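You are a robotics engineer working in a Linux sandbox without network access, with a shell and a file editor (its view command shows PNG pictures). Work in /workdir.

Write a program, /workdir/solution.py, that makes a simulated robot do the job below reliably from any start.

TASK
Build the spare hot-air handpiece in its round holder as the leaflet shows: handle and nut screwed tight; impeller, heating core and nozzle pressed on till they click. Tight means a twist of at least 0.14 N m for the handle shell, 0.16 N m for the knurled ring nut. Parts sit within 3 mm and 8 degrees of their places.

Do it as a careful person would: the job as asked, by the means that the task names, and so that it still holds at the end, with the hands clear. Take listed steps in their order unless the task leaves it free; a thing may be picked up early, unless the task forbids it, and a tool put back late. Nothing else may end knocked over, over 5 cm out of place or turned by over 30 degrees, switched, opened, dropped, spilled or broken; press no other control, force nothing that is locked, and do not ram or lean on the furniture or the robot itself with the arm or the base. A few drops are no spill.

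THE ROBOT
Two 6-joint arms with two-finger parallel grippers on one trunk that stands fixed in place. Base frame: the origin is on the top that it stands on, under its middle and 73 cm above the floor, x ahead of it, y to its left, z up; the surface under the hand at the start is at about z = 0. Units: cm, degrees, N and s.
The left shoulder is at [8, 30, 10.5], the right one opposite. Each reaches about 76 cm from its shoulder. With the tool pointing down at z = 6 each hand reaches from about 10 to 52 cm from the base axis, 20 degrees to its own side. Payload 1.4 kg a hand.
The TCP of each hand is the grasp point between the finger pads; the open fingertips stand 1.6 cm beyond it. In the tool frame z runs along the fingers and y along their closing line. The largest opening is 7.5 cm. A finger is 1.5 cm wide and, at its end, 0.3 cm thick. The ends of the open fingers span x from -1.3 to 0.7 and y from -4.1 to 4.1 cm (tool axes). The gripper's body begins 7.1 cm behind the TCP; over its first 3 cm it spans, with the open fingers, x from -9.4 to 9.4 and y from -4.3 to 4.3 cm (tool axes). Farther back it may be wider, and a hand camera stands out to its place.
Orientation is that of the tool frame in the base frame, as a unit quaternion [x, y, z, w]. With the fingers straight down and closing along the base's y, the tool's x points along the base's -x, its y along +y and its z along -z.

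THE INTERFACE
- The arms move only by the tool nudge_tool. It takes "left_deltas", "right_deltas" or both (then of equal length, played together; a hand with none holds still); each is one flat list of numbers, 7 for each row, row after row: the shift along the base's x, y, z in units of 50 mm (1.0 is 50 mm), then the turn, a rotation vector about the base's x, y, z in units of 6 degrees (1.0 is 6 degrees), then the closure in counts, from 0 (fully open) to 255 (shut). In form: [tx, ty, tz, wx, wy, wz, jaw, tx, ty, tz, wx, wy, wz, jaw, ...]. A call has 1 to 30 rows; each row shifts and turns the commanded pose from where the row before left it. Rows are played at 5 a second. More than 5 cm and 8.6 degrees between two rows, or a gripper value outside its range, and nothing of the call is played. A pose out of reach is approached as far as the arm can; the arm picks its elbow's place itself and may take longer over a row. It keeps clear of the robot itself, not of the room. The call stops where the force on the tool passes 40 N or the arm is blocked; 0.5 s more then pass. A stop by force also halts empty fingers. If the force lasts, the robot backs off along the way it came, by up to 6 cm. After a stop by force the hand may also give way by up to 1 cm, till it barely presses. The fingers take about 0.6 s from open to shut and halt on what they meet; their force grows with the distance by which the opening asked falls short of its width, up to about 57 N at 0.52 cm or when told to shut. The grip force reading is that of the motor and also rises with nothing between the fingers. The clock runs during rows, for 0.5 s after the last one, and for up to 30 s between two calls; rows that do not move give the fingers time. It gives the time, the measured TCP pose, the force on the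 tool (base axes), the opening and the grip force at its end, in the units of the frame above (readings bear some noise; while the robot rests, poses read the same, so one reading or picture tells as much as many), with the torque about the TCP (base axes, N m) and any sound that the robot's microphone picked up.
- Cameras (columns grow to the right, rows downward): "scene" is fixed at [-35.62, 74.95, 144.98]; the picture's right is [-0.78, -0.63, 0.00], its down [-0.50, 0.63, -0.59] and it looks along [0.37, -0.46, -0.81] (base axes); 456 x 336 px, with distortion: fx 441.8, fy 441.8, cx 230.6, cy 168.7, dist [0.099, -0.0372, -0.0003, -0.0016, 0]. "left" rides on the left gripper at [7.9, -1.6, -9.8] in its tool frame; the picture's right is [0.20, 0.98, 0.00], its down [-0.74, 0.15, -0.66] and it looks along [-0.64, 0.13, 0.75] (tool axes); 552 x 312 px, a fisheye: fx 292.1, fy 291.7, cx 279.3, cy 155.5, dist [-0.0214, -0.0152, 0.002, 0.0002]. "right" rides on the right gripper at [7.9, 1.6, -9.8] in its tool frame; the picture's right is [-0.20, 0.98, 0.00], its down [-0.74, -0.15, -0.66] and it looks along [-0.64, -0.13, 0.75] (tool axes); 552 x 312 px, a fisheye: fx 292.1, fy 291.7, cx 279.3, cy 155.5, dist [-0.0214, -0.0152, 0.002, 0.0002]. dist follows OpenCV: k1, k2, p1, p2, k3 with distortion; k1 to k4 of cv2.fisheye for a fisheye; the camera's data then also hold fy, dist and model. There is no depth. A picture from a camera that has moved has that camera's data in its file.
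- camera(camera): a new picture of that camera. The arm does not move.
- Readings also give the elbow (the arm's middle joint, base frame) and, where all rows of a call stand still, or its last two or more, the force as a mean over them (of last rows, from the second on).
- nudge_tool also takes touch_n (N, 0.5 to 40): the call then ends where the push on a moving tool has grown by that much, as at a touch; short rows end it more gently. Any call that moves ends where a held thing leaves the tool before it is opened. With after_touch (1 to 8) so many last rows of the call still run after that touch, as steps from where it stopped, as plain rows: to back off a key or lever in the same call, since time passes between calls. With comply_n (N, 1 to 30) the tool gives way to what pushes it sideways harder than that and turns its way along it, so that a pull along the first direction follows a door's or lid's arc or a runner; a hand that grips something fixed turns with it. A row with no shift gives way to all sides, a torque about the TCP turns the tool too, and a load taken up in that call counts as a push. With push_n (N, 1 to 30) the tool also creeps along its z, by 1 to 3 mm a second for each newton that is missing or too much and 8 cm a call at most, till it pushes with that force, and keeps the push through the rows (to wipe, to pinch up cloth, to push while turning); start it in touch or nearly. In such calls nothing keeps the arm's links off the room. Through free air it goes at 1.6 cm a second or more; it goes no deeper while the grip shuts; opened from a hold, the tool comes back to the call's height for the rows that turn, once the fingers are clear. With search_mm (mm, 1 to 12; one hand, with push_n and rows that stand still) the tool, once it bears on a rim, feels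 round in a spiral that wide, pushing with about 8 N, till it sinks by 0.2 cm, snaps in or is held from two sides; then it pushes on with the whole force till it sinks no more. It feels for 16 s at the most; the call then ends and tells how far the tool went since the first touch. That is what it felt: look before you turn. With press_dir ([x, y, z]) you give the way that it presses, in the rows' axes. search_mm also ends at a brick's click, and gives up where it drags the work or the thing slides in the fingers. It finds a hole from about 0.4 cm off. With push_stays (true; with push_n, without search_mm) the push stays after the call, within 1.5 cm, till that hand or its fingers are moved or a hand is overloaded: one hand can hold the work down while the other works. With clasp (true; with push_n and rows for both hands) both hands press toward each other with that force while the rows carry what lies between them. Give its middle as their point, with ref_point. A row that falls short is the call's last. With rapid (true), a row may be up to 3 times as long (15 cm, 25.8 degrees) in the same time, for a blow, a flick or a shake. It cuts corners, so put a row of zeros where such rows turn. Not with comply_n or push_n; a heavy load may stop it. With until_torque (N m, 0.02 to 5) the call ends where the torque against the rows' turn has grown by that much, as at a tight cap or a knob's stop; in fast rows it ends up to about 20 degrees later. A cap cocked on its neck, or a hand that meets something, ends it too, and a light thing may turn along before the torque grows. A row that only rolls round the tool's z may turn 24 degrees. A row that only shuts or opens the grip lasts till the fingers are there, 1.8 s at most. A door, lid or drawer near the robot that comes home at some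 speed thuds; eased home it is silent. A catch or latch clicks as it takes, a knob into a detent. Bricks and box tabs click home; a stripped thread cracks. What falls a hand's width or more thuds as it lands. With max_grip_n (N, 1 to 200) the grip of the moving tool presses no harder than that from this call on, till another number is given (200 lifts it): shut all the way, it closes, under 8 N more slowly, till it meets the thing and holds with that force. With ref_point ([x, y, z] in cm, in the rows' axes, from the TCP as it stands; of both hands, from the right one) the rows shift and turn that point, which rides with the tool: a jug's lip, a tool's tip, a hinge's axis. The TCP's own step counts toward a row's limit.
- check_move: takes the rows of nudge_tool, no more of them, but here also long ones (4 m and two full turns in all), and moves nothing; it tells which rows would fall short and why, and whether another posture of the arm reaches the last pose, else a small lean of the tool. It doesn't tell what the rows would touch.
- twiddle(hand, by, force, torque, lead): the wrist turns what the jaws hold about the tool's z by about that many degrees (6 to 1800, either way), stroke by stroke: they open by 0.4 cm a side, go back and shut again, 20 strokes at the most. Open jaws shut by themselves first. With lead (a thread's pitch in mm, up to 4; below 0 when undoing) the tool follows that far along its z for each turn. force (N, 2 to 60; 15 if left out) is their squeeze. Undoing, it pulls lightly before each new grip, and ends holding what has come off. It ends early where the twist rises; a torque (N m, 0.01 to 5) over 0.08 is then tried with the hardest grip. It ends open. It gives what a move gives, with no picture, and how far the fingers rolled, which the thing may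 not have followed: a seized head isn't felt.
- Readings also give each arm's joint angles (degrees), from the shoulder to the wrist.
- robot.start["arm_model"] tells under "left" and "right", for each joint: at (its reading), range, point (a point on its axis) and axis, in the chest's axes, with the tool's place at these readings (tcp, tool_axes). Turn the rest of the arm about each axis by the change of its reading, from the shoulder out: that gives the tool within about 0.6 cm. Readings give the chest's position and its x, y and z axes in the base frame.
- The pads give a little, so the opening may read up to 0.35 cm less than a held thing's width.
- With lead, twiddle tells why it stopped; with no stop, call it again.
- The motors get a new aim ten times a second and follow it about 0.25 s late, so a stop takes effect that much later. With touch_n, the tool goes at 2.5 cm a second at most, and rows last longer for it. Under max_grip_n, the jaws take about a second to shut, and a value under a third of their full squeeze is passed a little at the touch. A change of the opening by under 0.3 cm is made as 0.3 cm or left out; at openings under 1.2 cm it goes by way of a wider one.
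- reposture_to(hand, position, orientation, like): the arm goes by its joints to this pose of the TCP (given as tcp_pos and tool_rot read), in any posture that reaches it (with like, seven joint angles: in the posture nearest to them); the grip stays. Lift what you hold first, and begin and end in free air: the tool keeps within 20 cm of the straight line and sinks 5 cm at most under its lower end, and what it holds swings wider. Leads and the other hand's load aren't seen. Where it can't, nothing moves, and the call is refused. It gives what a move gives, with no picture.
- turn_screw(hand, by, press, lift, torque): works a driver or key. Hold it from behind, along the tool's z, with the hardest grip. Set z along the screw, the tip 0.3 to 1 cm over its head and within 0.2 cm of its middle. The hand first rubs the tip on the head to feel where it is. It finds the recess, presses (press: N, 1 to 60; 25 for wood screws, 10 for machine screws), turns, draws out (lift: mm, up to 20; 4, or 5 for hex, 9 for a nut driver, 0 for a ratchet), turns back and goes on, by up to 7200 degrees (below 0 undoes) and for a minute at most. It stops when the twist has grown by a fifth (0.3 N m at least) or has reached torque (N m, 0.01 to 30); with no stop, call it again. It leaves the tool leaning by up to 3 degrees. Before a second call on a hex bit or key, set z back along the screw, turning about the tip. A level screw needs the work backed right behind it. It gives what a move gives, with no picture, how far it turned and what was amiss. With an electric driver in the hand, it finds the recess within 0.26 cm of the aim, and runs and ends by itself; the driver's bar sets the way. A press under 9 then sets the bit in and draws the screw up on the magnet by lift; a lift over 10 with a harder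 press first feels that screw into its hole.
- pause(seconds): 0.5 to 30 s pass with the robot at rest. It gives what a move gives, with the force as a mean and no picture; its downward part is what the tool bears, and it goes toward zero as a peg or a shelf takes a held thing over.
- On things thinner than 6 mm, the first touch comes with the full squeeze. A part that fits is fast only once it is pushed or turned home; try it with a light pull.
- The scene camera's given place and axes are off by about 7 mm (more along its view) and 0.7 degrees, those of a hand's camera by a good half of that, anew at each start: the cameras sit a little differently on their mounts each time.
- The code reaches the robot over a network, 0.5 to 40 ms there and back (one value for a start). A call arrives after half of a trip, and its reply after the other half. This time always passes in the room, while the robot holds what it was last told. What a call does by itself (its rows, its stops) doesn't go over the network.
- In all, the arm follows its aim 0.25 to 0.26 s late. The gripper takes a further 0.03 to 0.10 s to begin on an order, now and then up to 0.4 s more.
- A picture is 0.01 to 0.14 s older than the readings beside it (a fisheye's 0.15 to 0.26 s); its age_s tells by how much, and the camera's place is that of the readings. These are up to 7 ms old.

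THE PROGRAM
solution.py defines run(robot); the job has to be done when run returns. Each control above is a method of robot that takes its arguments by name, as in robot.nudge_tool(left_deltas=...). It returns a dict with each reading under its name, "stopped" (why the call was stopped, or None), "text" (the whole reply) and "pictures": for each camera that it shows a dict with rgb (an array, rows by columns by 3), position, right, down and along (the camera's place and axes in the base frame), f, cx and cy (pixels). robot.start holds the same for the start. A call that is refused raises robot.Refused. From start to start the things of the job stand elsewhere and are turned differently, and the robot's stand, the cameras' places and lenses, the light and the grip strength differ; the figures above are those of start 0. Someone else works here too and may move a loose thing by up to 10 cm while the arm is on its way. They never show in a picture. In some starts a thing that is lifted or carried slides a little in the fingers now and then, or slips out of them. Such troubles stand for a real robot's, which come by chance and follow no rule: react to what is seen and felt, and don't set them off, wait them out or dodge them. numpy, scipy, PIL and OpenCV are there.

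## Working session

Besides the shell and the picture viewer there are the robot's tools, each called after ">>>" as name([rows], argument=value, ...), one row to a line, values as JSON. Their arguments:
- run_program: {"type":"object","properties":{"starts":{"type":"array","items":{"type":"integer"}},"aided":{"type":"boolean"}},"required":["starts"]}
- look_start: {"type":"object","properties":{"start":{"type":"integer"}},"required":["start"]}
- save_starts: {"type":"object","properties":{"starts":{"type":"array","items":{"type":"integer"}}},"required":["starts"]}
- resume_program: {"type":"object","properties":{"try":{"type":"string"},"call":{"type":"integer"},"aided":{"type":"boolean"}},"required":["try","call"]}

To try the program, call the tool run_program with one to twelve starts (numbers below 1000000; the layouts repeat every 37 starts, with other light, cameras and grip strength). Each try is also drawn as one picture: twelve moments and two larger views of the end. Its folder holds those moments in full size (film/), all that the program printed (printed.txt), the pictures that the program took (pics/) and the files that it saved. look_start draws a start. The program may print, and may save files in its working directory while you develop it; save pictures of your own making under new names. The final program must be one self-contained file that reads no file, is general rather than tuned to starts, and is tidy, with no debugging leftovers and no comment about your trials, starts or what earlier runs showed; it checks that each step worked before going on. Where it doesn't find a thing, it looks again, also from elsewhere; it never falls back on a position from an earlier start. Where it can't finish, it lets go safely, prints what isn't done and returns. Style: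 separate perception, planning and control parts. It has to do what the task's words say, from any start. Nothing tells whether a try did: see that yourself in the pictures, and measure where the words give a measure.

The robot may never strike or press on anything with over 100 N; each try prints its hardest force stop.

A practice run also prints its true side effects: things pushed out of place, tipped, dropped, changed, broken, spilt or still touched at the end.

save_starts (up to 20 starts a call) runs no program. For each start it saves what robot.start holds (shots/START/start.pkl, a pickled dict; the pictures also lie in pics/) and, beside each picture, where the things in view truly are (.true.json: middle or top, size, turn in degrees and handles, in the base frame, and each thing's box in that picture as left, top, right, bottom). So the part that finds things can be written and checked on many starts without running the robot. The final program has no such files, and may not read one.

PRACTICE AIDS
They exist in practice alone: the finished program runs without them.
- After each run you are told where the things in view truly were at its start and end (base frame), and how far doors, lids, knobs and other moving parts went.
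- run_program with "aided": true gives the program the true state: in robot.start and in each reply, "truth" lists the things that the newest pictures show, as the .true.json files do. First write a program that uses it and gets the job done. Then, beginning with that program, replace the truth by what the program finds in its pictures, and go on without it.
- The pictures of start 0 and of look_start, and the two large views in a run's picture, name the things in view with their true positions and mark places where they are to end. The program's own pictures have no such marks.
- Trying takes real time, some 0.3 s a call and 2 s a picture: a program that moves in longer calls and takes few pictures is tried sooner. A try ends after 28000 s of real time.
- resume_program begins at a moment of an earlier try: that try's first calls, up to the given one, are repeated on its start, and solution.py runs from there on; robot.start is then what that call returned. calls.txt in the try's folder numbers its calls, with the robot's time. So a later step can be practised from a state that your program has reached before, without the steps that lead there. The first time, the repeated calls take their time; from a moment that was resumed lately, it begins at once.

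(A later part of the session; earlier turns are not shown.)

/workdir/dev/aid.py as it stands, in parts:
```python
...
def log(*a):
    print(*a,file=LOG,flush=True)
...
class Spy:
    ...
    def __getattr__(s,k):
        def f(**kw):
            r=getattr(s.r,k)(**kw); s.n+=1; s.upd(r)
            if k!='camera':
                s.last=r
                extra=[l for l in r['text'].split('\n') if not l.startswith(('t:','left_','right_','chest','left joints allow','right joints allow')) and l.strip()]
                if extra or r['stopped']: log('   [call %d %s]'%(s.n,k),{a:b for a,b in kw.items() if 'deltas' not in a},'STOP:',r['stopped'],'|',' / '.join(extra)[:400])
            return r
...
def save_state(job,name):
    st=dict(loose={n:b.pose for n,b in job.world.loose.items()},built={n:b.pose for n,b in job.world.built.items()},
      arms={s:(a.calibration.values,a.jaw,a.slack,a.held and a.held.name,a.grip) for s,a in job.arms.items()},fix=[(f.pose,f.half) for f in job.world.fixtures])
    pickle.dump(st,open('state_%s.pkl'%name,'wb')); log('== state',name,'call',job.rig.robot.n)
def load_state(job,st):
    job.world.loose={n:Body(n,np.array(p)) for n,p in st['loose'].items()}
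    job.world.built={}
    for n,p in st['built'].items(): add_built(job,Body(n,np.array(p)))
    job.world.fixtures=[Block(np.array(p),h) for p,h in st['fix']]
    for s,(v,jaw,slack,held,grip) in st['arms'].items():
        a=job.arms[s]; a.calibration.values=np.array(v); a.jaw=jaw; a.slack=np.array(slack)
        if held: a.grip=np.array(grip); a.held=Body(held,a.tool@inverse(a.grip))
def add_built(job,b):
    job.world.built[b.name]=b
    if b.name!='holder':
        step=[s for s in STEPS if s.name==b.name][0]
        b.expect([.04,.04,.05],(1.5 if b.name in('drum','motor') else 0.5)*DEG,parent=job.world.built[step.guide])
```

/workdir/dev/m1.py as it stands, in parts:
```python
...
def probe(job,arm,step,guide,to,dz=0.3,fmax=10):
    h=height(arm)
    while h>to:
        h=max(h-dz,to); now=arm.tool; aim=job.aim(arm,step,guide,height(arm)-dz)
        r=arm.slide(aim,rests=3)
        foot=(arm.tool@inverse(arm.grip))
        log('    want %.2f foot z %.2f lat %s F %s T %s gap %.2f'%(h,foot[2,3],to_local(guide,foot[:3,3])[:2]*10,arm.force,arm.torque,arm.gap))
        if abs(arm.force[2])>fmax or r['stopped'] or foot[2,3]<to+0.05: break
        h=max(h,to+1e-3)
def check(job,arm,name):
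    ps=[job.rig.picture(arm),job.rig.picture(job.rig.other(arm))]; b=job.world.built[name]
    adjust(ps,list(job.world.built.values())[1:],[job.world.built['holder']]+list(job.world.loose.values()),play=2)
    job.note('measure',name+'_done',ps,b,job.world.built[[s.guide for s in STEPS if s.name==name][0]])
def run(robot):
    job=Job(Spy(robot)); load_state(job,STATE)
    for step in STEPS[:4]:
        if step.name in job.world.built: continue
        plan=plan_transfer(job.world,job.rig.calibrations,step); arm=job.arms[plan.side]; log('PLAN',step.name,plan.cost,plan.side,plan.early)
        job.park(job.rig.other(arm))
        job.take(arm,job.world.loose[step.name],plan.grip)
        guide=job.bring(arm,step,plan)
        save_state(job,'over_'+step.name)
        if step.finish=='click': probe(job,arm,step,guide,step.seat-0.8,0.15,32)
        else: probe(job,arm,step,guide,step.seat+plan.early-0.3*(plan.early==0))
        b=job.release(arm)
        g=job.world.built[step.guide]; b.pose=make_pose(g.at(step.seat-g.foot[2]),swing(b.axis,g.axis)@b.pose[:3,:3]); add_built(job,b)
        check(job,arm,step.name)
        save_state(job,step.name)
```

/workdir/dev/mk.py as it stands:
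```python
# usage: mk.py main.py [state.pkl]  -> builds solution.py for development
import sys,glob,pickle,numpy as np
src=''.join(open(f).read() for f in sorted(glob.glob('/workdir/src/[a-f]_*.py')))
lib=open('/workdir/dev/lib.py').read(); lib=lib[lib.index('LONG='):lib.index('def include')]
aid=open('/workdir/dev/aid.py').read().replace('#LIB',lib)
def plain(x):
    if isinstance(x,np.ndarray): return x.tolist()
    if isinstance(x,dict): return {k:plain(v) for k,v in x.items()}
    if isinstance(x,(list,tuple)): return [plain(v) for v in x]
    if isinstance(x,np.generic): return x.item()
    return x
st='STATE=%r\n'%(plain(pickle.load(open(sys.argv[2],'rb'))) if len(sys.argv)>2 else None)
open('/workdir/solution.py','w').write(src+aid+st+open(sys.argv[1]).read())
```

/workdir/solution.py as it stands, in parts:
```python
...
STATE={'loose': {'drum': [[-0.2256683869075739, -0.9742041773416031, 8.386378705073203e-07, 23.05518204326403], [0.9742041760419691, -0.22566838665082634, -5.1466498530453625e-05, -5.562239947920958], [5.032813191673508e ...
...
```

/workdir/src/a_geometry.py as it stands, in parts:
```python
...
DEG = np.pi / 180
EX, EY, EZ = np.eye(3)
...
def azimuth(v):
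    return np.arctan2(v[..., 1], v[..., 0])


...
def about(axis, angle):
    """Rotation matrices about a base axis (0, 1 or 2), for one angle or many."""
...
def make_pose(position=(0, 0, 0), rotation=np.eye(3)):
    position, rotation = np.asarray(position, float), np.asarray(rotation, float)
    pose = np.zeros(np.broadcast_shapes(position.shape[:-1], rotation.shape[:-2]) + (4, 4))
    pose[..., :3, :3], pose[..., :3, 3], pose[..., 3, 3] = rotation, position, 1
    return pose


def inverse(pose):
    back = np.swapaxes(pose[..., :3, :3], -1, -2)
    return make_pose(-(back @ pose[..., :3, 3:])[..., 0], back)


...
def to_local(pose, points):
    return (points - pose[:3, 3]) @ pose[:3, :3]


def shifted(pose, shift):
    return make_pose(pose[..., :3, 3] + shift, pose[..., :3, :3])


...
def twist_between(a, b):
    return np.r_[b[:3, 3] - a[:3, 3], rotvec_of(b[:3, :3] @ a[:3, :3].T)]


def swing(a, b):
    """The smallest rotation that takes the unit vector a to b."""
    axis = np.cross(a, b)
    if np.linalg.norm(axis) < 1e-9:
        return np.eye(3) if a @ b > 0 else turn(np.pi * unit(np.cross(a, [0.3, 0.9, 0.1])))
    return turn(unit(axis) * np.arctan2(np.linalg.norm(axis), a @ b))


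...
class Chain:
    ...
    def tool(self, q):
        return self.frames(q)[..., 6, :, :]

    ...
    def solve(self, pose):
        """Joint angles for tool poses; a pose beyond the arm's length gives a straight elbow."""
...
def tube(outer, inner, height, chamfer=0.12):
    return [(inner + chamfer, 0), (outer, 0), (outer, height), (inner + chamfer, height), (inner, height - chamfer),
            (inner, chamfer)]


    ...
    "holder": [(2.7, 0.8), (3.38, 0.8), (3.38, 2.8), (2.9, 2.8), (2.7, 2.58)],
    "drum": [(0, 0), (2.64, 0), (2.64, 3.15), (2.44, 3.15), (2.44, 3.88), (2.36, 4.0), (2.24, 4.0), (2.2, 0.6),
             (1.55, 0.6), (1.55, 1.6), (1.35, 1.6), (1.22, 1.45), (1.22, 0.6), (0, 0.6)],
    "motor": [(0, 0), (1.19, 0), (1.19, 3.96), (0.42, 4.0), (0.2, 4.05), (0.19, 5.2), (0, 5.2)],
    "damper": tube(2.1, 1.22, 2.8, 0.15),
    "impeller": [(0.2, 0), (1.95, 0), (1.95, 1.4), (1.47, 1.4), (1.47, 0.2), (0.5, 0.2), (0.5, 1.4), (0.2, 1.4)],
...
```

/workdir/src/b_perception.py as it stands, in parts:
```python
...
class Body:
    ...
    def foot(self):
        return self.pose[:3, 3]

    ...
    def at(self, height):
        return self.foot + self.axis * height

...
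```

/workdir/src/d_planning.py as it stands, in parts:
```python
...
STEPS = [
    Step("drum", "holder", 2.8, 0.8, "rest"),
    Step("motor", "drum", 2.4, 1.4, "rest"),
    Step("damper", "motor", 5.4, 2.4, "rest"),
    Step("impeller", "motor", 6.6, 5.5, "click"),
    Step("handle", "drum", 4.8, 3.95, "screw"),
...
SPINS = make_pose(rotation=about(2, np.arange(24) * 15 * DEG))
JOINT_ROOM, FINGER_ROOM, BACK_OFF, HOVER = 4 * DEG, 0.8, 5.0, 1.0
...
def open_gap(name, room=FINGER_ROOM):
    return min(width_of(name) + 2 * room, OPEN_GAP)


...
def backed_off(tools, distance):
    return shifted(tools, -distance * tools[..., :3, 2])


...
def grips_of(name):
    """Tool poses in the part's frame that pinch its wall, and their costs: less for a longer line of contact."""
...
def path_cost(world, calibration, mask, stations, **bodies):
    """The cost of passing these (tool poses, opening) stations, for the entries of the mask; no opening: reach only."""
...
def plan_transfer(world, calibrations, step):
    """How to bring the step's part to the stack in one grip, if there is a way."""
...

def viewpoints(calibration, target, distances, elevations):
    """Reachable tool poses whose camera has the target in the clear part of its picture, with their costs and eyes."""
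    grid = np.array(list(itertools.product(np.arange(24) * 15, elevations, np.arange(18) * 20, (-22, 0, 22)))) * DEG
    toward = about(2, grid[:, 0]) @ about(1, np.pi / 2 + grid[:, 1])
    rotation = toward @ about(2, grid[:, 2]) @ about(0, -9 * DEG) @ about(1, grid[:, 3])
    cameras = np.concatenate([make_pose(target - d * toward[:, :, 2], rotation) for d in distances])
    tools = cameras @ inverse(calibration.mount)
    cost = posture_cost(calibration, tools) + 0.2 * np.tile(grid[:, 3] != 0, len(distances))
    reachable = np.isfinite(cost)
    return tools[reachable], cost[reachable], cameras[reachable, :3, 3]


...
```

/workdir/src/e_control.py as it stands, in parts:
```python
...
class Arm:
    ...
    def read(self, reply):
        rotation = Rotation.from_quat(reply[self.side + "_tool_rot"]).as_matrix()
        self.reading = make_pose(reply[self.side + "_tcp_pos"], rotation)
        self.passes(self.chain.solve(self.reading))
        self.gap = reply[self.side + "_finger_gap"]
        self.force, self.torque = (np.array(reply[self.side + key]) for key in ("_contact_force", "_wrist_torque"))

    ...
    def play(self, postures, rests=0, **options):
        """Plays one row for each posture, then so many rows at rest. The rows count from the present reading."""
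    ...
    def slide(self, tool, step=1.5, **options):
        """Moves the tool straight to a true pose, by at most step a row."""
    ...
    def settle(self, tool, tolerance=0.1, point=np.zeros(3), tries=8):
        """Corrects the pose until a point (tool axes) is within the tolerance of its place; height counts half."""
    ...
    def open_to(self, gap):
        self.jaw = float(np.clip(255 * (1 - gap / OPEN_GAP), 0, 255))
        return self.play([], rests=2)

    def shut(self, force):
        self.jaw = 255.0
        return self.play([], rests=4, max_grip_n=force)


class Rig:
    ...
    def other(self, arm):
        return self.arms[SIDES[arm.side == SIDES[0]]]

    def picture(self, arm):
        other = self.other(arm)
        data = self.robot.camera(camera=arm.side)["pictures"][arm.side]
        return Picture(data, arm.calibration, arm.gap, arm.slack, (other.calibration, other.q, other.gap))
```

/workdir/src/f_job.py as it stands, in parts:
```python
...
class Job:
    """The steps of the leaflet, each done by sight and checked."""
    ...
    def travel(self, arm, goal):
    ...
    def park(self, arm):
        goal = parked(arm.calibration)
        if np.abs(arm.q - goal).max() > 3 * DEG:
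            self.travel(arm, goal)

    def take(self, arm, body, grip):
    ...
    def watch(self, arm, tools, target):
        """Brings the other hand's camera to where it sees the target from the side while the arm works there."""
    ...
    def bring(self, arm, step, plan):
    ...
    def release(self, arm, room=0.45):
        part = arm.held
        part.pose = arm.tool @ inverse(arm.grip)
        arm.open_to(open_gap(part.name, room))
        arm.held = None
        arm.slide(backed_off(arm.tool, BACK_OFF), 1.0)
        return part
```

View /workdir/view/a.png

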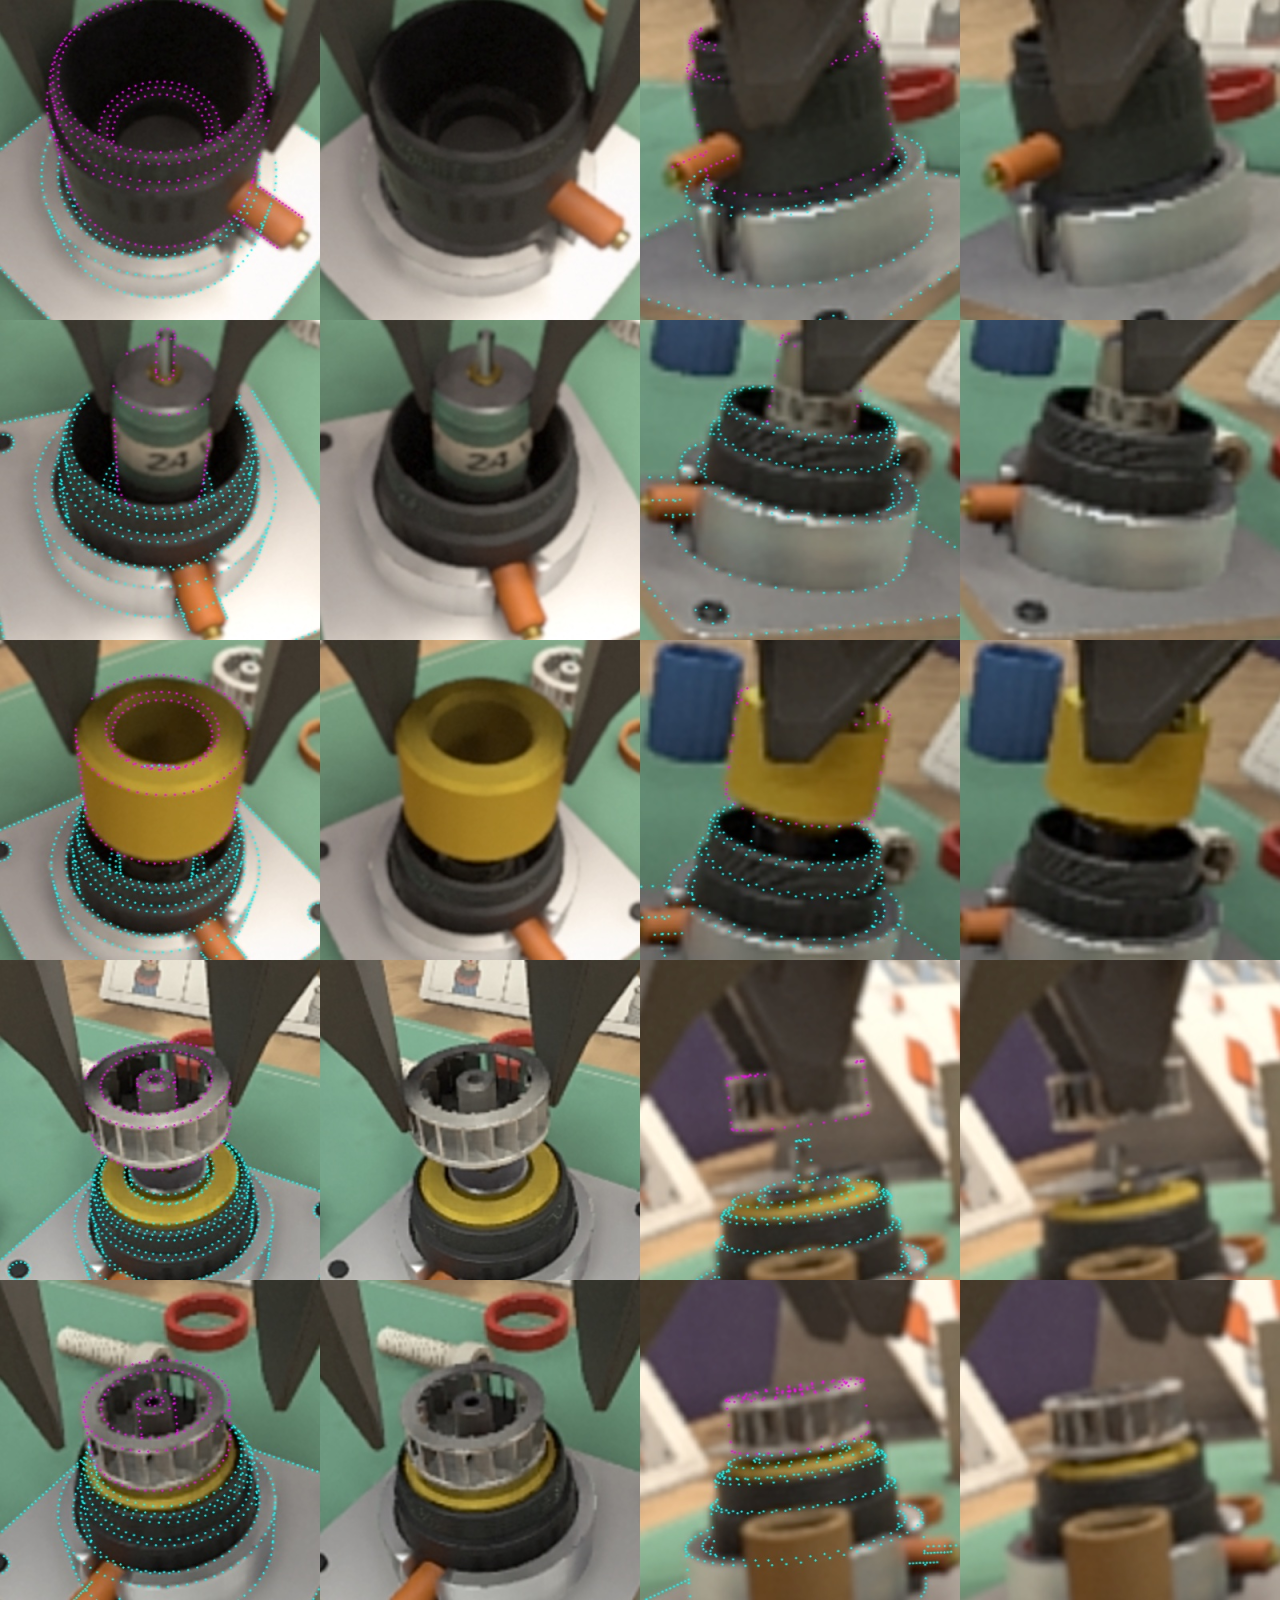

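```bash
cd /workdir; python3 - <<'EOF'
s=open('src/d_planning.py').read()
s=s.replace('''"drum", 2.4, 1.4,''','''"drum", 2.3, 1.2,''').replace('''"motor", 5.4, 2.4,''','''"motor", 5.2, 2.2,''').replace('''"motor", 6.6, 5.5,''','''"motor", 6.4, 5.3,''')
s=s.replace('''

def viewpoints(''','''

def plan_strokes(world, calibrations, body):
    """How to screw a part on: the cost, the arm, and its tool poses in the part's frame from a stroke's start to its end."""
    grips, grip_costs = grips_of(body.name)
    tools, gap, plans = body.pose @ SPINS @ grips[:, None], open_gap(body.name, 0.55), []
    for side, calibration in calibrations.items():
        stations = [(shifted(tools, -0.3 * EZ), gap), (backed_off(tools, 2), gap), (backed_off(tools, BACK_OFF), gap)]
        costs = path_cost(world, calibration, tools[..., 2, 2] < -0.2, stations, without=[body.name], extra=[body])
        for count in range(3, 10):
            spans = (np.arange(len(SPINS))[:, None] - np.arange(count)) % len(SPINS)
            rolls = np.abs(np.diff(calibration.solve(tools)[..., 5][:, spans], axis=2)).max(2)
            total = np.where(rolls < 1, costs[:, spans].mean(2) + grip_costs[:, None] + 24 / count, np.inf)
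            grip, first = np.unravel_index(total.argmin(), total.shape)
            plans.append((total[grip, first], side, SPINS[spans[first]] @ grips[grip]))
    return min(plans, key=lambda plan: plan[0])


def viewpoints(''')
open('src/d_planning.py','w').write(s)
s=open('src/a_geometry.py').read()
s=s.replace('''(2.2, 0.6),
             (1.55, 0.6), (1.55, 1.6), (1.35, 1.6), (1.22, 1.45), (1.22, 0.6), (0, 0.6)]''','''(2.2, 0.4),
             (1.55, 0.4), (1.55, 1.42), (1.37, 1.42), (1.22, 1.27), (1.22, 0.4), (0, 0.4)]''')
s=s.replace('''"damper": tube(2.1, 1.22, 2.8, 0.15),''','''"damper": [(1.37, 0), (1.95, 0), (2.1, 0.15), (2.1, 2.65), (1.95, 2.8), (1.37, 2.8), (1.22, 2.65), (1.22, 0.15)],''')
open('src/a_geometry.py','w').write(s)
s=open('dev/aid.py').read()
s=s.replace("'left joints allow','right joints allow')","'left joints allow','right joints allow','stops so far')")
open('dev/aid.py','w').write(s)
s=open('dev/m1.py').read()
s=s[:s.index('def run(')].replace("    while h>to:\n","    for _ in range(40):\n")+'''
def look(job,arm,name):
    job.rig.picture(job.rig.other(arm)); t=job.rig.robot.truth
    return '%s %s yaw %s tilt %s | drum %s yaw %s tilt %s'%(name,t[name]['centre'],t[name]['yaw'],t[name]['tilt'],t['drum']['centre'],t['drum']['yaw'],t['drum']['tilt'])
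def ratchet(job,name,strokes,force):
    b=job.world.built[name]
    cost,side,tools=plan_strokes(job.world,job.rig.calibrations,b); arm=job.arms[side]; tools=b.pose@tools
    log('STROKES',cost,side,len(tools),tools[0][:3,2],tools[0][:3,3])
    job.watch(arm,[tools[0],tools[len(tools)//2],tools[-1],backed_off(tools[0],5)],b.at(0.5))
    arm.open_to(open_gap(name,0.55))
    job.travel(arm,arm.calibration.solve(backed_off(tools[0],BACK_OFF)))
    arm.slide(tools[0]); 
    def arc(t0,ang,dz,**kw):
        n=int(abs(ang)/7.5+.99); c=make_pose(b.foot); now=arm.tool
        P=np.array([shifted(c@make_pose(rotation=about(2,ang*DEG*(i+1)/n))@inverse(c)@now,dz*(i+1)/n*EZ) for i in range(n)])
        return arm.play(arm.calibration.solve(P)-arm.calibration.solve(now)+arm.motors,**kw)
    span=15*(len(tools)-1)
    for k in range(strokes):
        arm.settle(tools[0],0.08); arm.shut(force)
        for part in range(3):
            t0=arm.tool; r=arc(t0,-span/3,-0.05,rests=3)
            log('  stroke',k,part,'turned %.1f'%(twist_between(t0,arm.tool)[5]/DEG),'lat',to_local(b.pose,arm.tool[:3,3])-to_local(b.pose,tools[0][:3,3]*0+b.foot),'F',arm.force,'T',arm.torque,'gap',arm.gap,look(job,arm,name))
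            if abs(arm.torque[2])>0.25: break
        arm.open_to(open_gap(name,0.55))
        if part<2: break
        arc(None,azimuth(tools[0][:3,1]@about(2,azimuth(arm.tool[:3,1])))/DEG,0)
def run(robot):
    job=Job(Spy(robot)); load_state(job,STATE)
    for n,z in (('motor',1.2),('damper',2.2),('impeller',5.3)):
        b=job.world.built[n]; b.pose=make_pose((32.95,3.97,z)); add_built(job,b)
    for step in STEPS[:5]:
        if step.name in job.world.built: continue
        plan=plan_transfer(job.world,job.rig.calibrations,step); arm=job.arms[plan.side]; log('PLAN',step.name,plan.cost,plan.side,plan.early)
        job.park(job.rig.other(arm))
        job.take(arm,job.world.loose[step.name],plan.grip)
        guide=job.bring(arm,step,plan)
        save_state(job,'over_'+step.name)
        probe(job,arm,step,guide,step.seat+plan.early-0.3*(plan.early==0),fmax=3)
        b=job.release(arm)
        g=job.world.built[step.guide]; b.pose=make_pose(g.at(b.foot[2]-g.foot[2]),swing(b.axis,g.axis)@b.pose[:3,:3]); add_built(job,b)
        check(job,arm,step.name)
        save_state(job,step.name)
    job.park(arm); job.park(job.rig.other(arm))
    ratchet(job,'handle',10,15)
'''
open('dev/m1.py','w').write(s)
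EOF
python3 dev/mk.py dev/m1.py runs/012_start1/state_impeller.pkl; tail -3 runs/012_start1/calls.txt | cut -c1-200
```

```text
229 272.3 s nudge_tool
230 272.3 s camera
231 272.3 s camera
```

>>> resume_program(try="012_start1", call=229, aided=true)

```text
start 1: the program ran to its end; ended at 507 s after 168 calls; force stops 1, the hardest at 40 N; side effects: none; picture: runs/013_start1/film.png
truly, at the start (base frame, cm): blower drum middle [22.8, -4.5, 2.0], turned -167.0 degrees; blower motor middle [20.3, 18.9, 2.6], turned 133.0 degrees; yellow damper ring middle [35.9, 35.8, 1.4], turned -161.0 degrees; blue grip sleeve middle [39.1, 26.5, 2.5], turned 19.0 degrees; red trim ring middle [46.1, 10.6, 0.6], turned -169.0 degrees; mica sleeve middle [28.7, 11.5, 2.5], turned 84.0 degrees; steel barrel middle [34.4, -15.0, 3.7], turned -25.0 degrees; orange insulating ring middle [34.9, -7.2, 0.4], turned -152.0 degrees; perforated heat guard middle [12.8, -12.2, 1.6], turned 102.0 degrees; white impeller middle [40.9, -7.0, 0.7], turned -80.0 degrees; handle shell middle [20.6, 8.2, 2.3], turned -29.0 degrees; ceramic heating core middle [40.9, 13.0, 0.9], turned 89.0 degrees; knurled ring nut middle [42.1, -16.1, 1.4], turned 54.0 degrees; brass nozzle middle [20.9, -18.0, 1.1], turned 23.0 degrees; scrap tray middle [26.5, -36.5, 0.9], turned -90.0 degrees; leaflet middle [49.4, -47.0, 13.3], turned -90.0 degrees
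truly, at the end (base frame, cm): blower drum middle [32.0, 4.0, 2.8], turned -93.0 degrees; blue grip sleeve middle [39.1, 26.5, 2.5], turned 19.0 degrees; red trim ring middle [46.1, 10.6, 0.6], turned -169.0 degrees; mica sleeve middle [28.7, 11.5, 2.5], turned 84.0 degrees; steel barrel middle [34.4, -15.0, 3.7], turned -25.0 degrees; orange insulating ring middle [34.9, -7.2, 0.4], turned -152.0 degrees; perforated heat guard middle [12.8, -12.2, 1.6], turned 102.0 degrees; handle shell middle [33.0, 3.9, 10.4], turned 45.0 degrees; ceramic heating core middle [40.9, 13.0, 0.9], turned 89.0 degrees; knurled ring nut middle [42.1, -16.1, 1.4], turned 54.0 degrees; brass nozzle middle [20.9, -18.0, 1.1], turned 23.0 degrees; leaflet middle [61.1, 2.4, 13.3], turned -87.0 degrees; scrap tray middle [26.5, -36.5, 0.9], turned -90.0 degrees; leaflet middle [49.4, -47.0, 13.3], turned -90.0 degrees; new blue charging board middle [23.0, -47.5, 1.8], turned -90.0 degrees; white rest block middle [23.0, -47.5, 0.7], turned -90.0 degrees
```

```bash
cd /workdir; cat runs/013_start1/log.txt | cut -c1-270;  python3 - <<'EOF'
exec(open('/workdir/dev/lib.py').read())
f=sorted(glob.glob('runs/013_start1/v*meas*.jpg'))
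cv2.imwrite('view/a.png',cv2.resize(np.vstack([cv2.imread(x) for x in f]),None,fx=.8,fy=.8,interpolation=cv2.INTER_AREA))
EOF
```

```text
PLAN handle 1.3197528924954753 right 0.0
4 t=280 take handle est [14.85 11.34  3.17] tilt 97.9 err [-0.66  0.1  -0.3 ] mm tilt_true 98 moved [ 0.16  0.13 -0.15  0.08  0.17 -0.11] play [ 1.27 -0.5  -0.13 -0.21  0.09  0.26] sup 0.70
16 t=292 gripped 3.31 3.40 [ 2.88  4.3   0.5   1.11 -0.78  0.68]
21 t=301 measure handle est [33.28  3.8   7.3 ] tilt 2.2 err [ 0.22  2.41 -1.58] mm tilt_true 3 | drum est [32.96  3.88  0.74] tilt 2.4 err [ 0.39 -0.16 -0.66] mm tilt_true 0 | rel [-0.6   0.28 65.7 ] ang 3.8 play [-0.23 -0.77 -0.81 -0.04  0.17 -0.05] [-0.49  0.91  0.16
33 t=309 measure handle est [33.17  3.58  5.18] tilt 2.1 err [ 1.07  0.19 -0.78] mm tilt_true 2 | drum est [32.96  3.89  0.69] tilt 3.0 err [ 0.53 -0.41 -1.15] mm tilt_true 0 | rel [ 0.01  2.04 45.  ] ang 1.8 play [ 0.07 -1.5  -0.01 -0.23  0.06 -0.13] [-0.61 -0.02 -0.56
== state over_handle call 39
    want 4.71 foot z 4.76 lat [-0.23 -0.95] F [ 0.6 -0.4  1.1] T [-0.03  0.03  0.01] gap 3.30
    want 4.41 foot z 4.57 lat [ 0.63 -0.22] F [ 0.  -0.2  0. ] T [-0.01  0.04  0.01] gap 3.30
    want 4.11 foot z 4.40 lat [0.25 0.01] F [-0.4  0.4  0.7] T [-0.01 -0.01 -0.02] gap 3.30
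    want 3.81 foot z 4.27 lat [ 0.07 -1.77] F [-0.2  0.   0. ] T [-0.04  0.05  0.03] gap 3.30
    want 3.65 foot z 4.26 lat [-0.72 -1.99] F [-0.4  0.7  1.7] T [-0.03  0.02  0.  ] gap 3.29
    want 3.65 foot z 4.25 lat [-0.89 -1.8 ] F [-0.5 -0.1 -0.3] T [-0.01  0.02  0.02] gap 3.29
    want 3.65 foot z 4.24 lat [-0.88 -1.78] F [ 0.3 -0.1  1.2] T [-0.02  0.01  0.01] gap 3.29
    want 3.65 foot z 4.28 lat [-1.02 -1.53] F [-0.2  0.1  0. ] T [ 0.03 -0.01  0.01] gap 3.29
    want 3.65 foot z 4.26 lat [-0.86 -1.24] F [-0.4  0.4  0.4] T [ 0.02 -0.03 -0.01] gap 3.29
    want 3.65 foot z 4.25 lat [-1.32 -0.82] F [-0.1 -0.2  0.4] T [ 0.05 -0.06 -0.01] gap 3.29
    want 3.65 foot z 4.20 lat [-1.19 -0.91] F [ 0.1 -0.6  2.3] T [-0.05 -0.05 -0.01] gap 3.29
    want 3.65 foot z 4.19 lat [-1.3  -1.03] F [-0.5  0.1  1. ] T [-0.02 -0.04  0.  ] gap 3.29
    want 3.65 foot z 4.23 lat [-1.06 -1.62] F [-0.6 -0.4  1.7] T [ 0.02 -0.06  0.01] gap 3.29
    want 3.65 foot z 4.22 lat [-1.13 -1.43] F [ 0.3 -1.   2.4] T [ 0.01 -0.06  0.  ] gap 3.29
    want 3.65 foot z 4.20 lat [-0.99 -1.36] F [-0.2 -0.2  2.6] T [-0.04 -0.05 -0.01] gap 3.29
    want 3.65 foot z 4.15 lat [-0.39 -1.22] F [ 0.6 -0.1  3.1] T [-0.05 -0.04 -0.02] gap 3.29
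59 t=338 measure handle est [33.15  3.9   4.12] tilt 2.0 err [ 2.54 -1.92 -2.37] mm tilt_true 0 | drum est [33.    3.93  0.65] tilt 2.2 err [ 0.79 -0.67 -1.47] mm tilt_true 0 | rel [-0.11  0.05 34.66] ang 0.6 play [ 0.02  0.71 -0.25 -0.33 -0.14  0.11] [-0.66  0.12 -0.42
== state handle call 59
STROKES 3.2980846264679835 left 9 [ 0.59  0.19 -0.78] [32.69  3.54 14.02]
  stroke 0 0 turned -39.3 lat [-0.42  0.76  9.7 ] F [ 0.1 -0.9  1.9] T [0.01 0.04 0.06] gap 3.34 handle [33.1, 3.7, 10.9] yaw -172.0 tilt 2 | drum [32.0, 4.0, 2.9] yaw -92.0 tilt 2
  stroke 0 1 turned -40.0 lat [-0.14  0.9   9.66] F [-0.8  0.1 -0.7] T [-0.02  0.04  0.06] gap 3.34 handle [33.0, 3.8, 10.9] yaw 148.0 tilt 1 | drum [32.0, 4.0, 2.8] yaw -92.0 tilt 1
  stroke 0 2 turned -40.4 lat [0.25 0.76 9.68] F [-0.1  0.2 -0.1] T [-0.04  0.02  0.05] gap 3.34 handle [32.9, 3.8, 10.8] yaw 107.0 tilt 1 | drum [32.0, 4.0, 2.8] yaw -92.0 tilt 1
  stroke 1 0 turned -39.4 lat [-0.49  0.77  9.81] F [-0.7 -0.9  1.7] T [0.03 0.07 0.03] gap 3.33 handle [33.0, 3.7, 10.8] yaw 69.0 tilt 1 | drum [32.0, 4.0, 2.9] yaw -92.0 tilt 1
  stroke 1 1 turned -40.1 lat [-0.09  0.87  9.75] F [-1.5 -0.1  0. ] T [-0.04  0.    0.06] gap 3.31 handle [33.0, 3.9, 10.8] yaw 29.0 tilt 1 | drum [32.0, 4.0, 2.8] yaw -92.0 tilt 1
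  stroke 1 2 turned -40.3 lat [0.21 0.7  9.75] F [-1.2  0.  -0.1] T [0.03 0.05 0.03] gap 3.31 handle [32.9, 3.9, 10.8] yaw -12.0 tilt 1 | drum [32.0, 4.0, 2.8] yaw -93.0 tilt 0
  stroke 2 0 turned -39.7 lat [-0.51  0.73  9.78] F [-0.5  0.2 -0.1] T [-0.04 -0.01  0.05] gap 3.34 handle [33.0, 3.8, 10.8] yaw -50.0 tilt 1 | drum [32.0, 4.0, 2.9] yaw -92.0 tilt 1
  stroke 2 1 turned -39.8 lat [-0.21  0.93  9.77] F [-1.7  0.2 -1. ] T [-0.08 -0.02  0.06] gap 3.33 handle [32.9, 3.8, 10.7] yaw -90.0 tilt 1 | drum [32.0, 4.0, 2.8] yaw -92.0 tilt 1
  stroke 2 2 turned -40.3 lat [0.12 0.89 9.76] F [-1.3  0.3  0.1] T [0.03 0.07 0.03] gap 3.33 handle [32.8, 3.9, 10.7] yaw -130.0 tilt 1 | drum [31.9, 4.0, 2.8] yaw -93.0 tilt 1
  stroke 3 0 turned -39.3 lat [-0.46  0.88  9.61] F [-0.3 -0.2 -0.1] T [0.01 0.02 0.06] gap 3.34 handle [33.0, 3.8, 10.7] yaw -169.0 tilt 1 | drum [32.0, 4.0, 2.8] yaw -92.0 tilt 1
  stroke 3 1 turned -40.0 lat [-0.09  0.95  9.56] F [-1.2  0.6 -0.6] T [0.02 0.04 0.02] gap 3.34 handle [32.9, 3.8, 10.7] yaw 151.0 tilt 1 | drum [32.0, 4.0, 2.8] yaw -93.0 tilt 1
  stroke 3 2 turned -40.3 lat [0.29 0.72 9.56] F [-1.4  0.7 -0.4] T [-0.02  0.    0.1 ] gap 3.34 handle [32.9, 3.9, 10.6] yaw 110.0 tilt 1 | drum [32.0, 4.0, 2.8] yaw -93.0 tilt 1
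  stroke 4 0 turned -39.5 lat [-0.44  0.81  9.89] F [ 0.3 -0.2  0.2] T [ 0.   -0.03  0.07] gap 3.34 handle [33.0, 3.8, 10.6] yaw 71.0 tilt 1 | drum [32.0, 4.0, 2.8] yaw -92.0 tilt 1
  stroke 4 1 turned -40.0 lat [-0.19  0.95  9.87] F [-0.7  0.9 -1. ] T [-0.03 -0.04  0.06] gap 3.34 handle [32.9, 3.8, 10.6] yaw 31.0 tilt 1 | drum [32.0, 4.0, 2.8] yaw -93.0 tilt 1
  stroke 4 2 turned -40.2 lat [0.24 0.78 9.82] F [-0.7  0.   0.4] T [ 0.   -0.01  0.05] gap 3.34 handle [32.9, 3.9, 10.6] yaw -9.0 tilt 1 | drum [32.0, 4.0, 2.8] yaw -93.0 tilt 1
  stroke 5 0 turned -39.3 lat [-0.58  0.67  9.88] F [ 0.3 -0.9  0.8] T [0.04 0.05 0.04] gap 3.31 handle [33.0, 3.7, 10.6] yaw -48.0 tilt 2 | drum [32.0, 4.0, 2.9] yaw -92.0 tilt 2
  stroke 5 1 turned -39.9 lat [-0.25  0.89  9.83] F [-0.8  0.3 -0.5] T [-0.03  0.    0.05] gap 3.31 handle [32.9, 3.8, 10.5] yaw -88.0 tilt 1 | drum [32.0, 4.0, 2.8] yaw -92.0 tilt 1
  stroke 5 2 turned -40.3 lat [0.08 0.84 9.82] F [-0.8  0.4 -0.3] T [-0.04  0.01  0.07] gap 3.31 handle [32.8, 3.9, 10.5] yaw -128.0 tilt 1 | drum [32.0, 4.0, 2.8] yaw -93.0 tilt 1
  stroke 6 0 turned -39.7 lat [-0.58  0.83  9.9 ] F [ 0.4 -0.2  1.7] T [0.   0.01 0.03] gap 3.34 handle [32.9, 3.7, 10.5] yaw -168.0 tilt 2 | drum [32.0, 4.0, 2.9] yaw -92.0 tilt 2
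  stroke 6 1 turned -39.7 lat [-0.24  1.06  9.82] F [-0.6 -0.3 -0.8] T [-0.01 -0.01  0.07] gap 3.34 handle [32.8, 3.8, 10.5] yaw 153.0 tilt 1 | drum [32.0, 4.0, 2.8] yaw -93.0 tilt 1
  stroke 6 2 turned -40.0 lat [0.18 0.84 9.81] F [-1.   0.4 -0.1] T [0.   0.07 0.03] gap 3.34 handle [32.9, 3.9, 10.4] yaw 113.0 tilt 1 | drum [32.0, 4.0, 2.8] yaw -93.0 tilt 1
  stroke 7 0 turned -39.5 lat [-0.53  0.71  9.88] F [ 0.8 -0.5  1.4] T [-0.01  0.04  0.06] gap 3.34 handle [33.0, 3.7, 10.5] yaw 74.0 tilt 2 | drum [32.0, 4.0, 2.9] yaw -92.0 tilt 2
  stroke 7 1 turned -38.9 lat [-0.39  0.72  9.9 ] F [-1.3  1.3 -0.7] T [-0.05  0.01  0.19] gap 3.33 handle [32.9, 3.6, 10.5] yaw 45.0 tilt 2 | drum [32.0, 4.0, 2.9] yaw -92.0 tilt 2
  stroke 7 2 turned -40.1 lat [-0.1   0.86  9.91] F [-1.5  1.   0.2] T [-0.07  0.05  0.22] gap 3.34 handle [32.7, 3.7, 10.5] yaw 45.0 tilt 2 | drum [32.0, 4.0, 2.9] yaw -93.0 tilt 2
  stroke 8 0 turned -38.6 lat [-0.49  0.47  9.9 ] F [ 0.4 -1.6  0.9] T [-0.05  0.02  0.18] gap 3.31 handle [33.1, 3.7, 10.5] yaw 45.0 tilt 2 | drum [32.0, 4.0, 2.9] yaw -93.0 tilt 2
  stroke 8 1 turned -40.0 lat [-0.41  0.62  9.92] F [-0.1 -1.2 -0.1] T [-0.11  0.    0.19] gap 3.31 handle [32.9, 3.6, 10.5] yaw 45.0 tilt 2 | drum [32.0, 4.0, 2.9] yaw -92.0 tilt 2
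  stroke 8 2 turned -40.0 lat [-0.09  0.92  9.94] F [-1.   0.1  0.1] T [-0.08  0.01  0.27] gap 3.34 handle [32.7, 3.8, 10.5] yaw 45.0 tilt 2 | drum [32.0, 4.0, 2.9] yaw -93.0 tilt 2
  stroke 9 0 turned -38.4 lat [-0.42  0.76  9.89] F [ 0.4 -0.3 -0.2] T [-0.06  0.03  0.24] gap 3.31 handle [33.1, 3.7, 10.4] yaw 45.0 tilt 2 | drum [32.0, 4.0, 2.9] yaw -93.0 tilt 2
  stroke 9 1 turned -40.0 lat [-0.13  0.83  9.87] F [-0.8  0.8  0.5] T [-0.12  0.    0.15] gap 3.33 handle [33.0, 3.8, 10.4] yaw 45.0 tilt 1 | drum [32.0, 4.0, 2.8] yaw -93.0 tilt 1
  stroke 9 2 turned -40.3 lat [0.38 0.94 9.91] F [-1.2 -0.9 -0.2] T [-0.04  0.03  0.24] gap 3.34 handle [32.9, 3.9, 10.4] yaw 45.0 tilt 1 | drum [32.0, 4.0, 2.8] yaw -93.0 tilt 1
```

View /workdir/runs/013_start1/film.png

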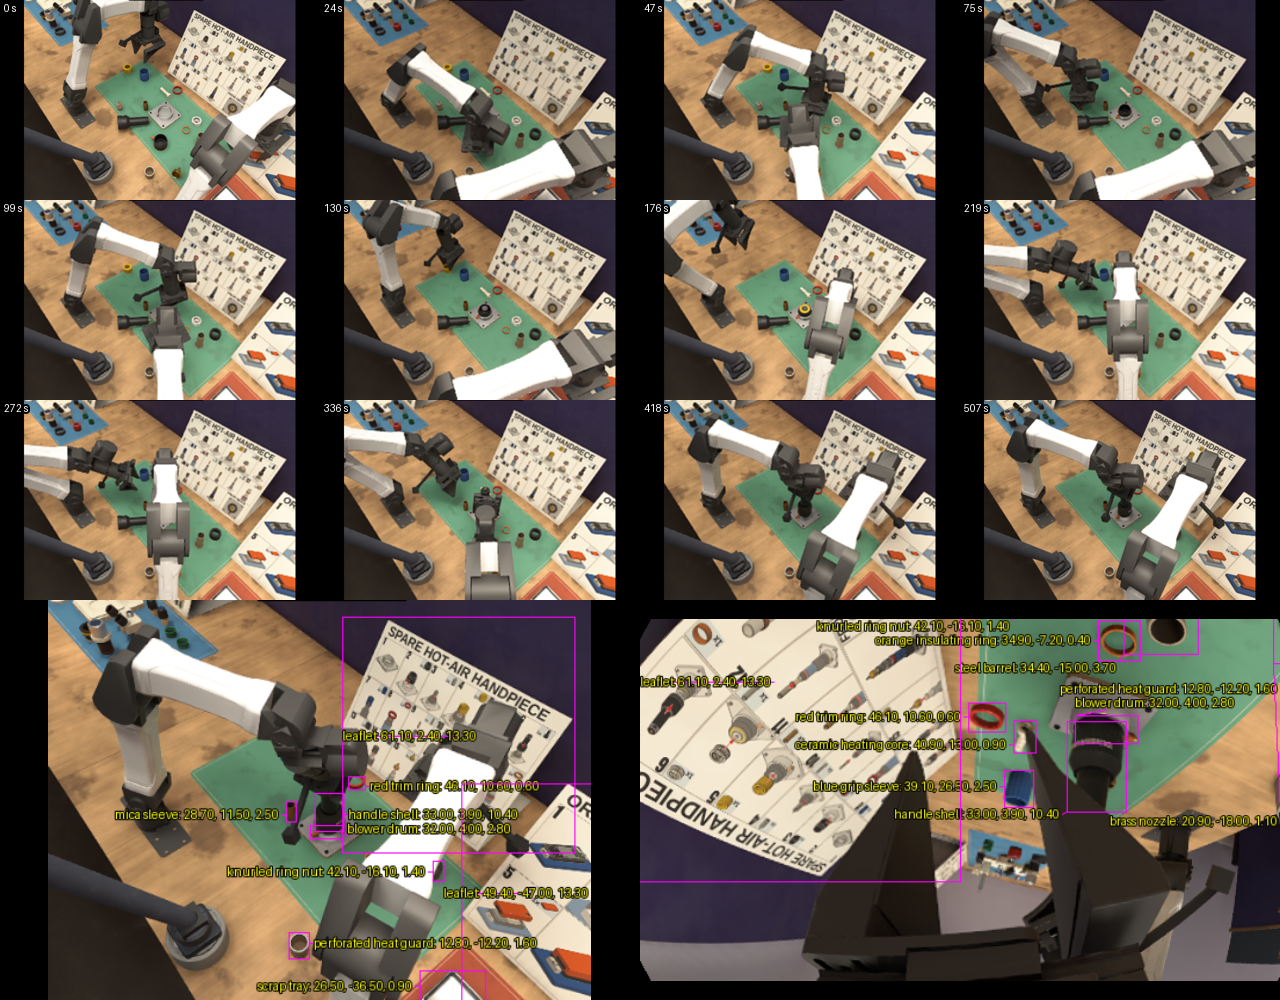

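```bash
cd /workdir; tail -2 runs/013_start1/calls.txt; python3 - <<'EOF'
s=open('/workdir/dev/m1.py').read()
s=s[:s.index('def run(')]
s=s.replace("def ratchet(job,name,strokes,force):","def ratchet(job,name,forces,lim=0.25):").replace("for k in range(strokes):","for k,force in enumerate(forces):").replace("if abs(arm.torque[2])>0.25: break","if abs(arm.torque[2])>lim: break")
s=s.replace("'gap',arm.gap,look","'grip',force,r[side+'_grasp_force'],look").replace("'lat',to_local(b.pose,arm.tool[:3,3])-to_local(b.pose,tools[0][:3,3]*0+b.foot),","")
open('/workdir/dev/m0.py','w').write(s)
EOF
cat dev/m0.py > dev/m1.py; cat >> dev/m1.py <<'EOF'
def run(robot):
    job=Job(Spy(robot)); load_state(job,STATE)
    for n,z in (('drum',0.8),('handle',3.85)):
        b=job.world.built[n]; b.pose=make_pose((32.98,3.97,z),about(2,np.pi)); add_built(job,b)
    arm=job.arms['left']; arm.open_to(4.6); arm.slide(backed_off(arm.tool,5))
    job.park(arm)
    ratchet(job,'handle',[8,12,20,25,32,40,60],5)
EOF
python3 dev/mk.py dev/m1.py runs/013_start1/state_handle.pkl
```

```text
396 502.8 s nudge_tool
397 506.5 s nudge_tool
```

>>> resume_program(try="013_start1", call=397, aided=true)

```text
start 1: the program ran to its end; ended at 635 s after 90 calls; force stops 0; side effects: none; picture: runs/014_start1/film.png
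truly, at the start (base frame, cm): blower drum middle [22.8, -4.5, 2.0], turned -167.0 degrees; blower motor middle [20.3, 18.9, 2.6], turned 133.0 degrees; yellow damper ring middle [35.9, 35.8, 1.4], turned -161.0 degrees; blue grip sleeve middle [39.1, 26.5, 2.5], turned 19.0 degrees; red trim ring middle [46.1, 10.6, 0.6], turned -169.0 degrees; mica sleeve middle [28.7, 11.5, 2.5], turned 84.0 degrees; steel barrel middle [34.4, -15.0, 3.7], turned -25.0 degrees; orange insulating ring middle [34.9, -7.2, 0.4], turned -152.0 degrees; perforated heat guard middle [12.8, -12.2, 1.6], turned 102.0 degrees; white impeller middle [40.9, -7.0, 0.7], turned -80.0 degrees; handle shell middle [20.6, 8.2, 2.3], turned -29.0 degrees; ceramic heating core middle [40.9, 13.0, 0.9], turned 89.0 degrees; knurled ring nut middle [42.1, -16.1, 1.4], turned 54.0 degrees; brass nozzle middle [20.9, -18.0, 1.1], turned 23.0 degrees; scrap tray middle [26.5, -36.5, 0.9], turned -90.0 degrees; leaflet middle [49.4, -47.0, 13.3], turned -90.0 degrees
truly, at the end (base frame, cm): blower drum middle [32.0, 4.0, 2.8], turned -88.0 degrees; yellow damper ring middle [33.1, 4.1, 3.6], turned 166.0 degrees; blue grip sleeve middle [39.1, 26.5, 2.5], turned 19.0 degrees; red trim ring middle [46.1, 10.6, 0.6], turned -169.0 degrees; mica sleeve middle [28.7, 11.5, 2.5], turned 84.0 degrees; steel barrel middle [34.4, -15.0, 3.7], turned -25.0 degrees; orange insulating ring middle [34.9, -7.2, 0.4], turned -152.0 degrees; perforated heat guard middle [12.8, -12.2, 1.6], turned 102.0 degrees; white impeller middle [33.1, 4.1, 6.0], turned -48.0 degrees; handle shell middle [33.0, 4.1, 10.4], turned 49.0 degrees; ceramic heating core middle [40.9, 13.0, 0.9], turned 89.0 degrees; knurled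 ring nut middle [42.1, -16.1, 1.4], turned 54.0 degrees; brass nozzle middle [20.9, -18.0, 1.1], turned 23.0 degrees; leaflet middle [61.1, 2.4, 13.3], turned -87.0 degrees; scrap tray middle [26.5, -36.5, 0.9], turned -90.0 degrees; leaflet middle [49.4, -47.0, 13.3], turned -90.0 degrees
```

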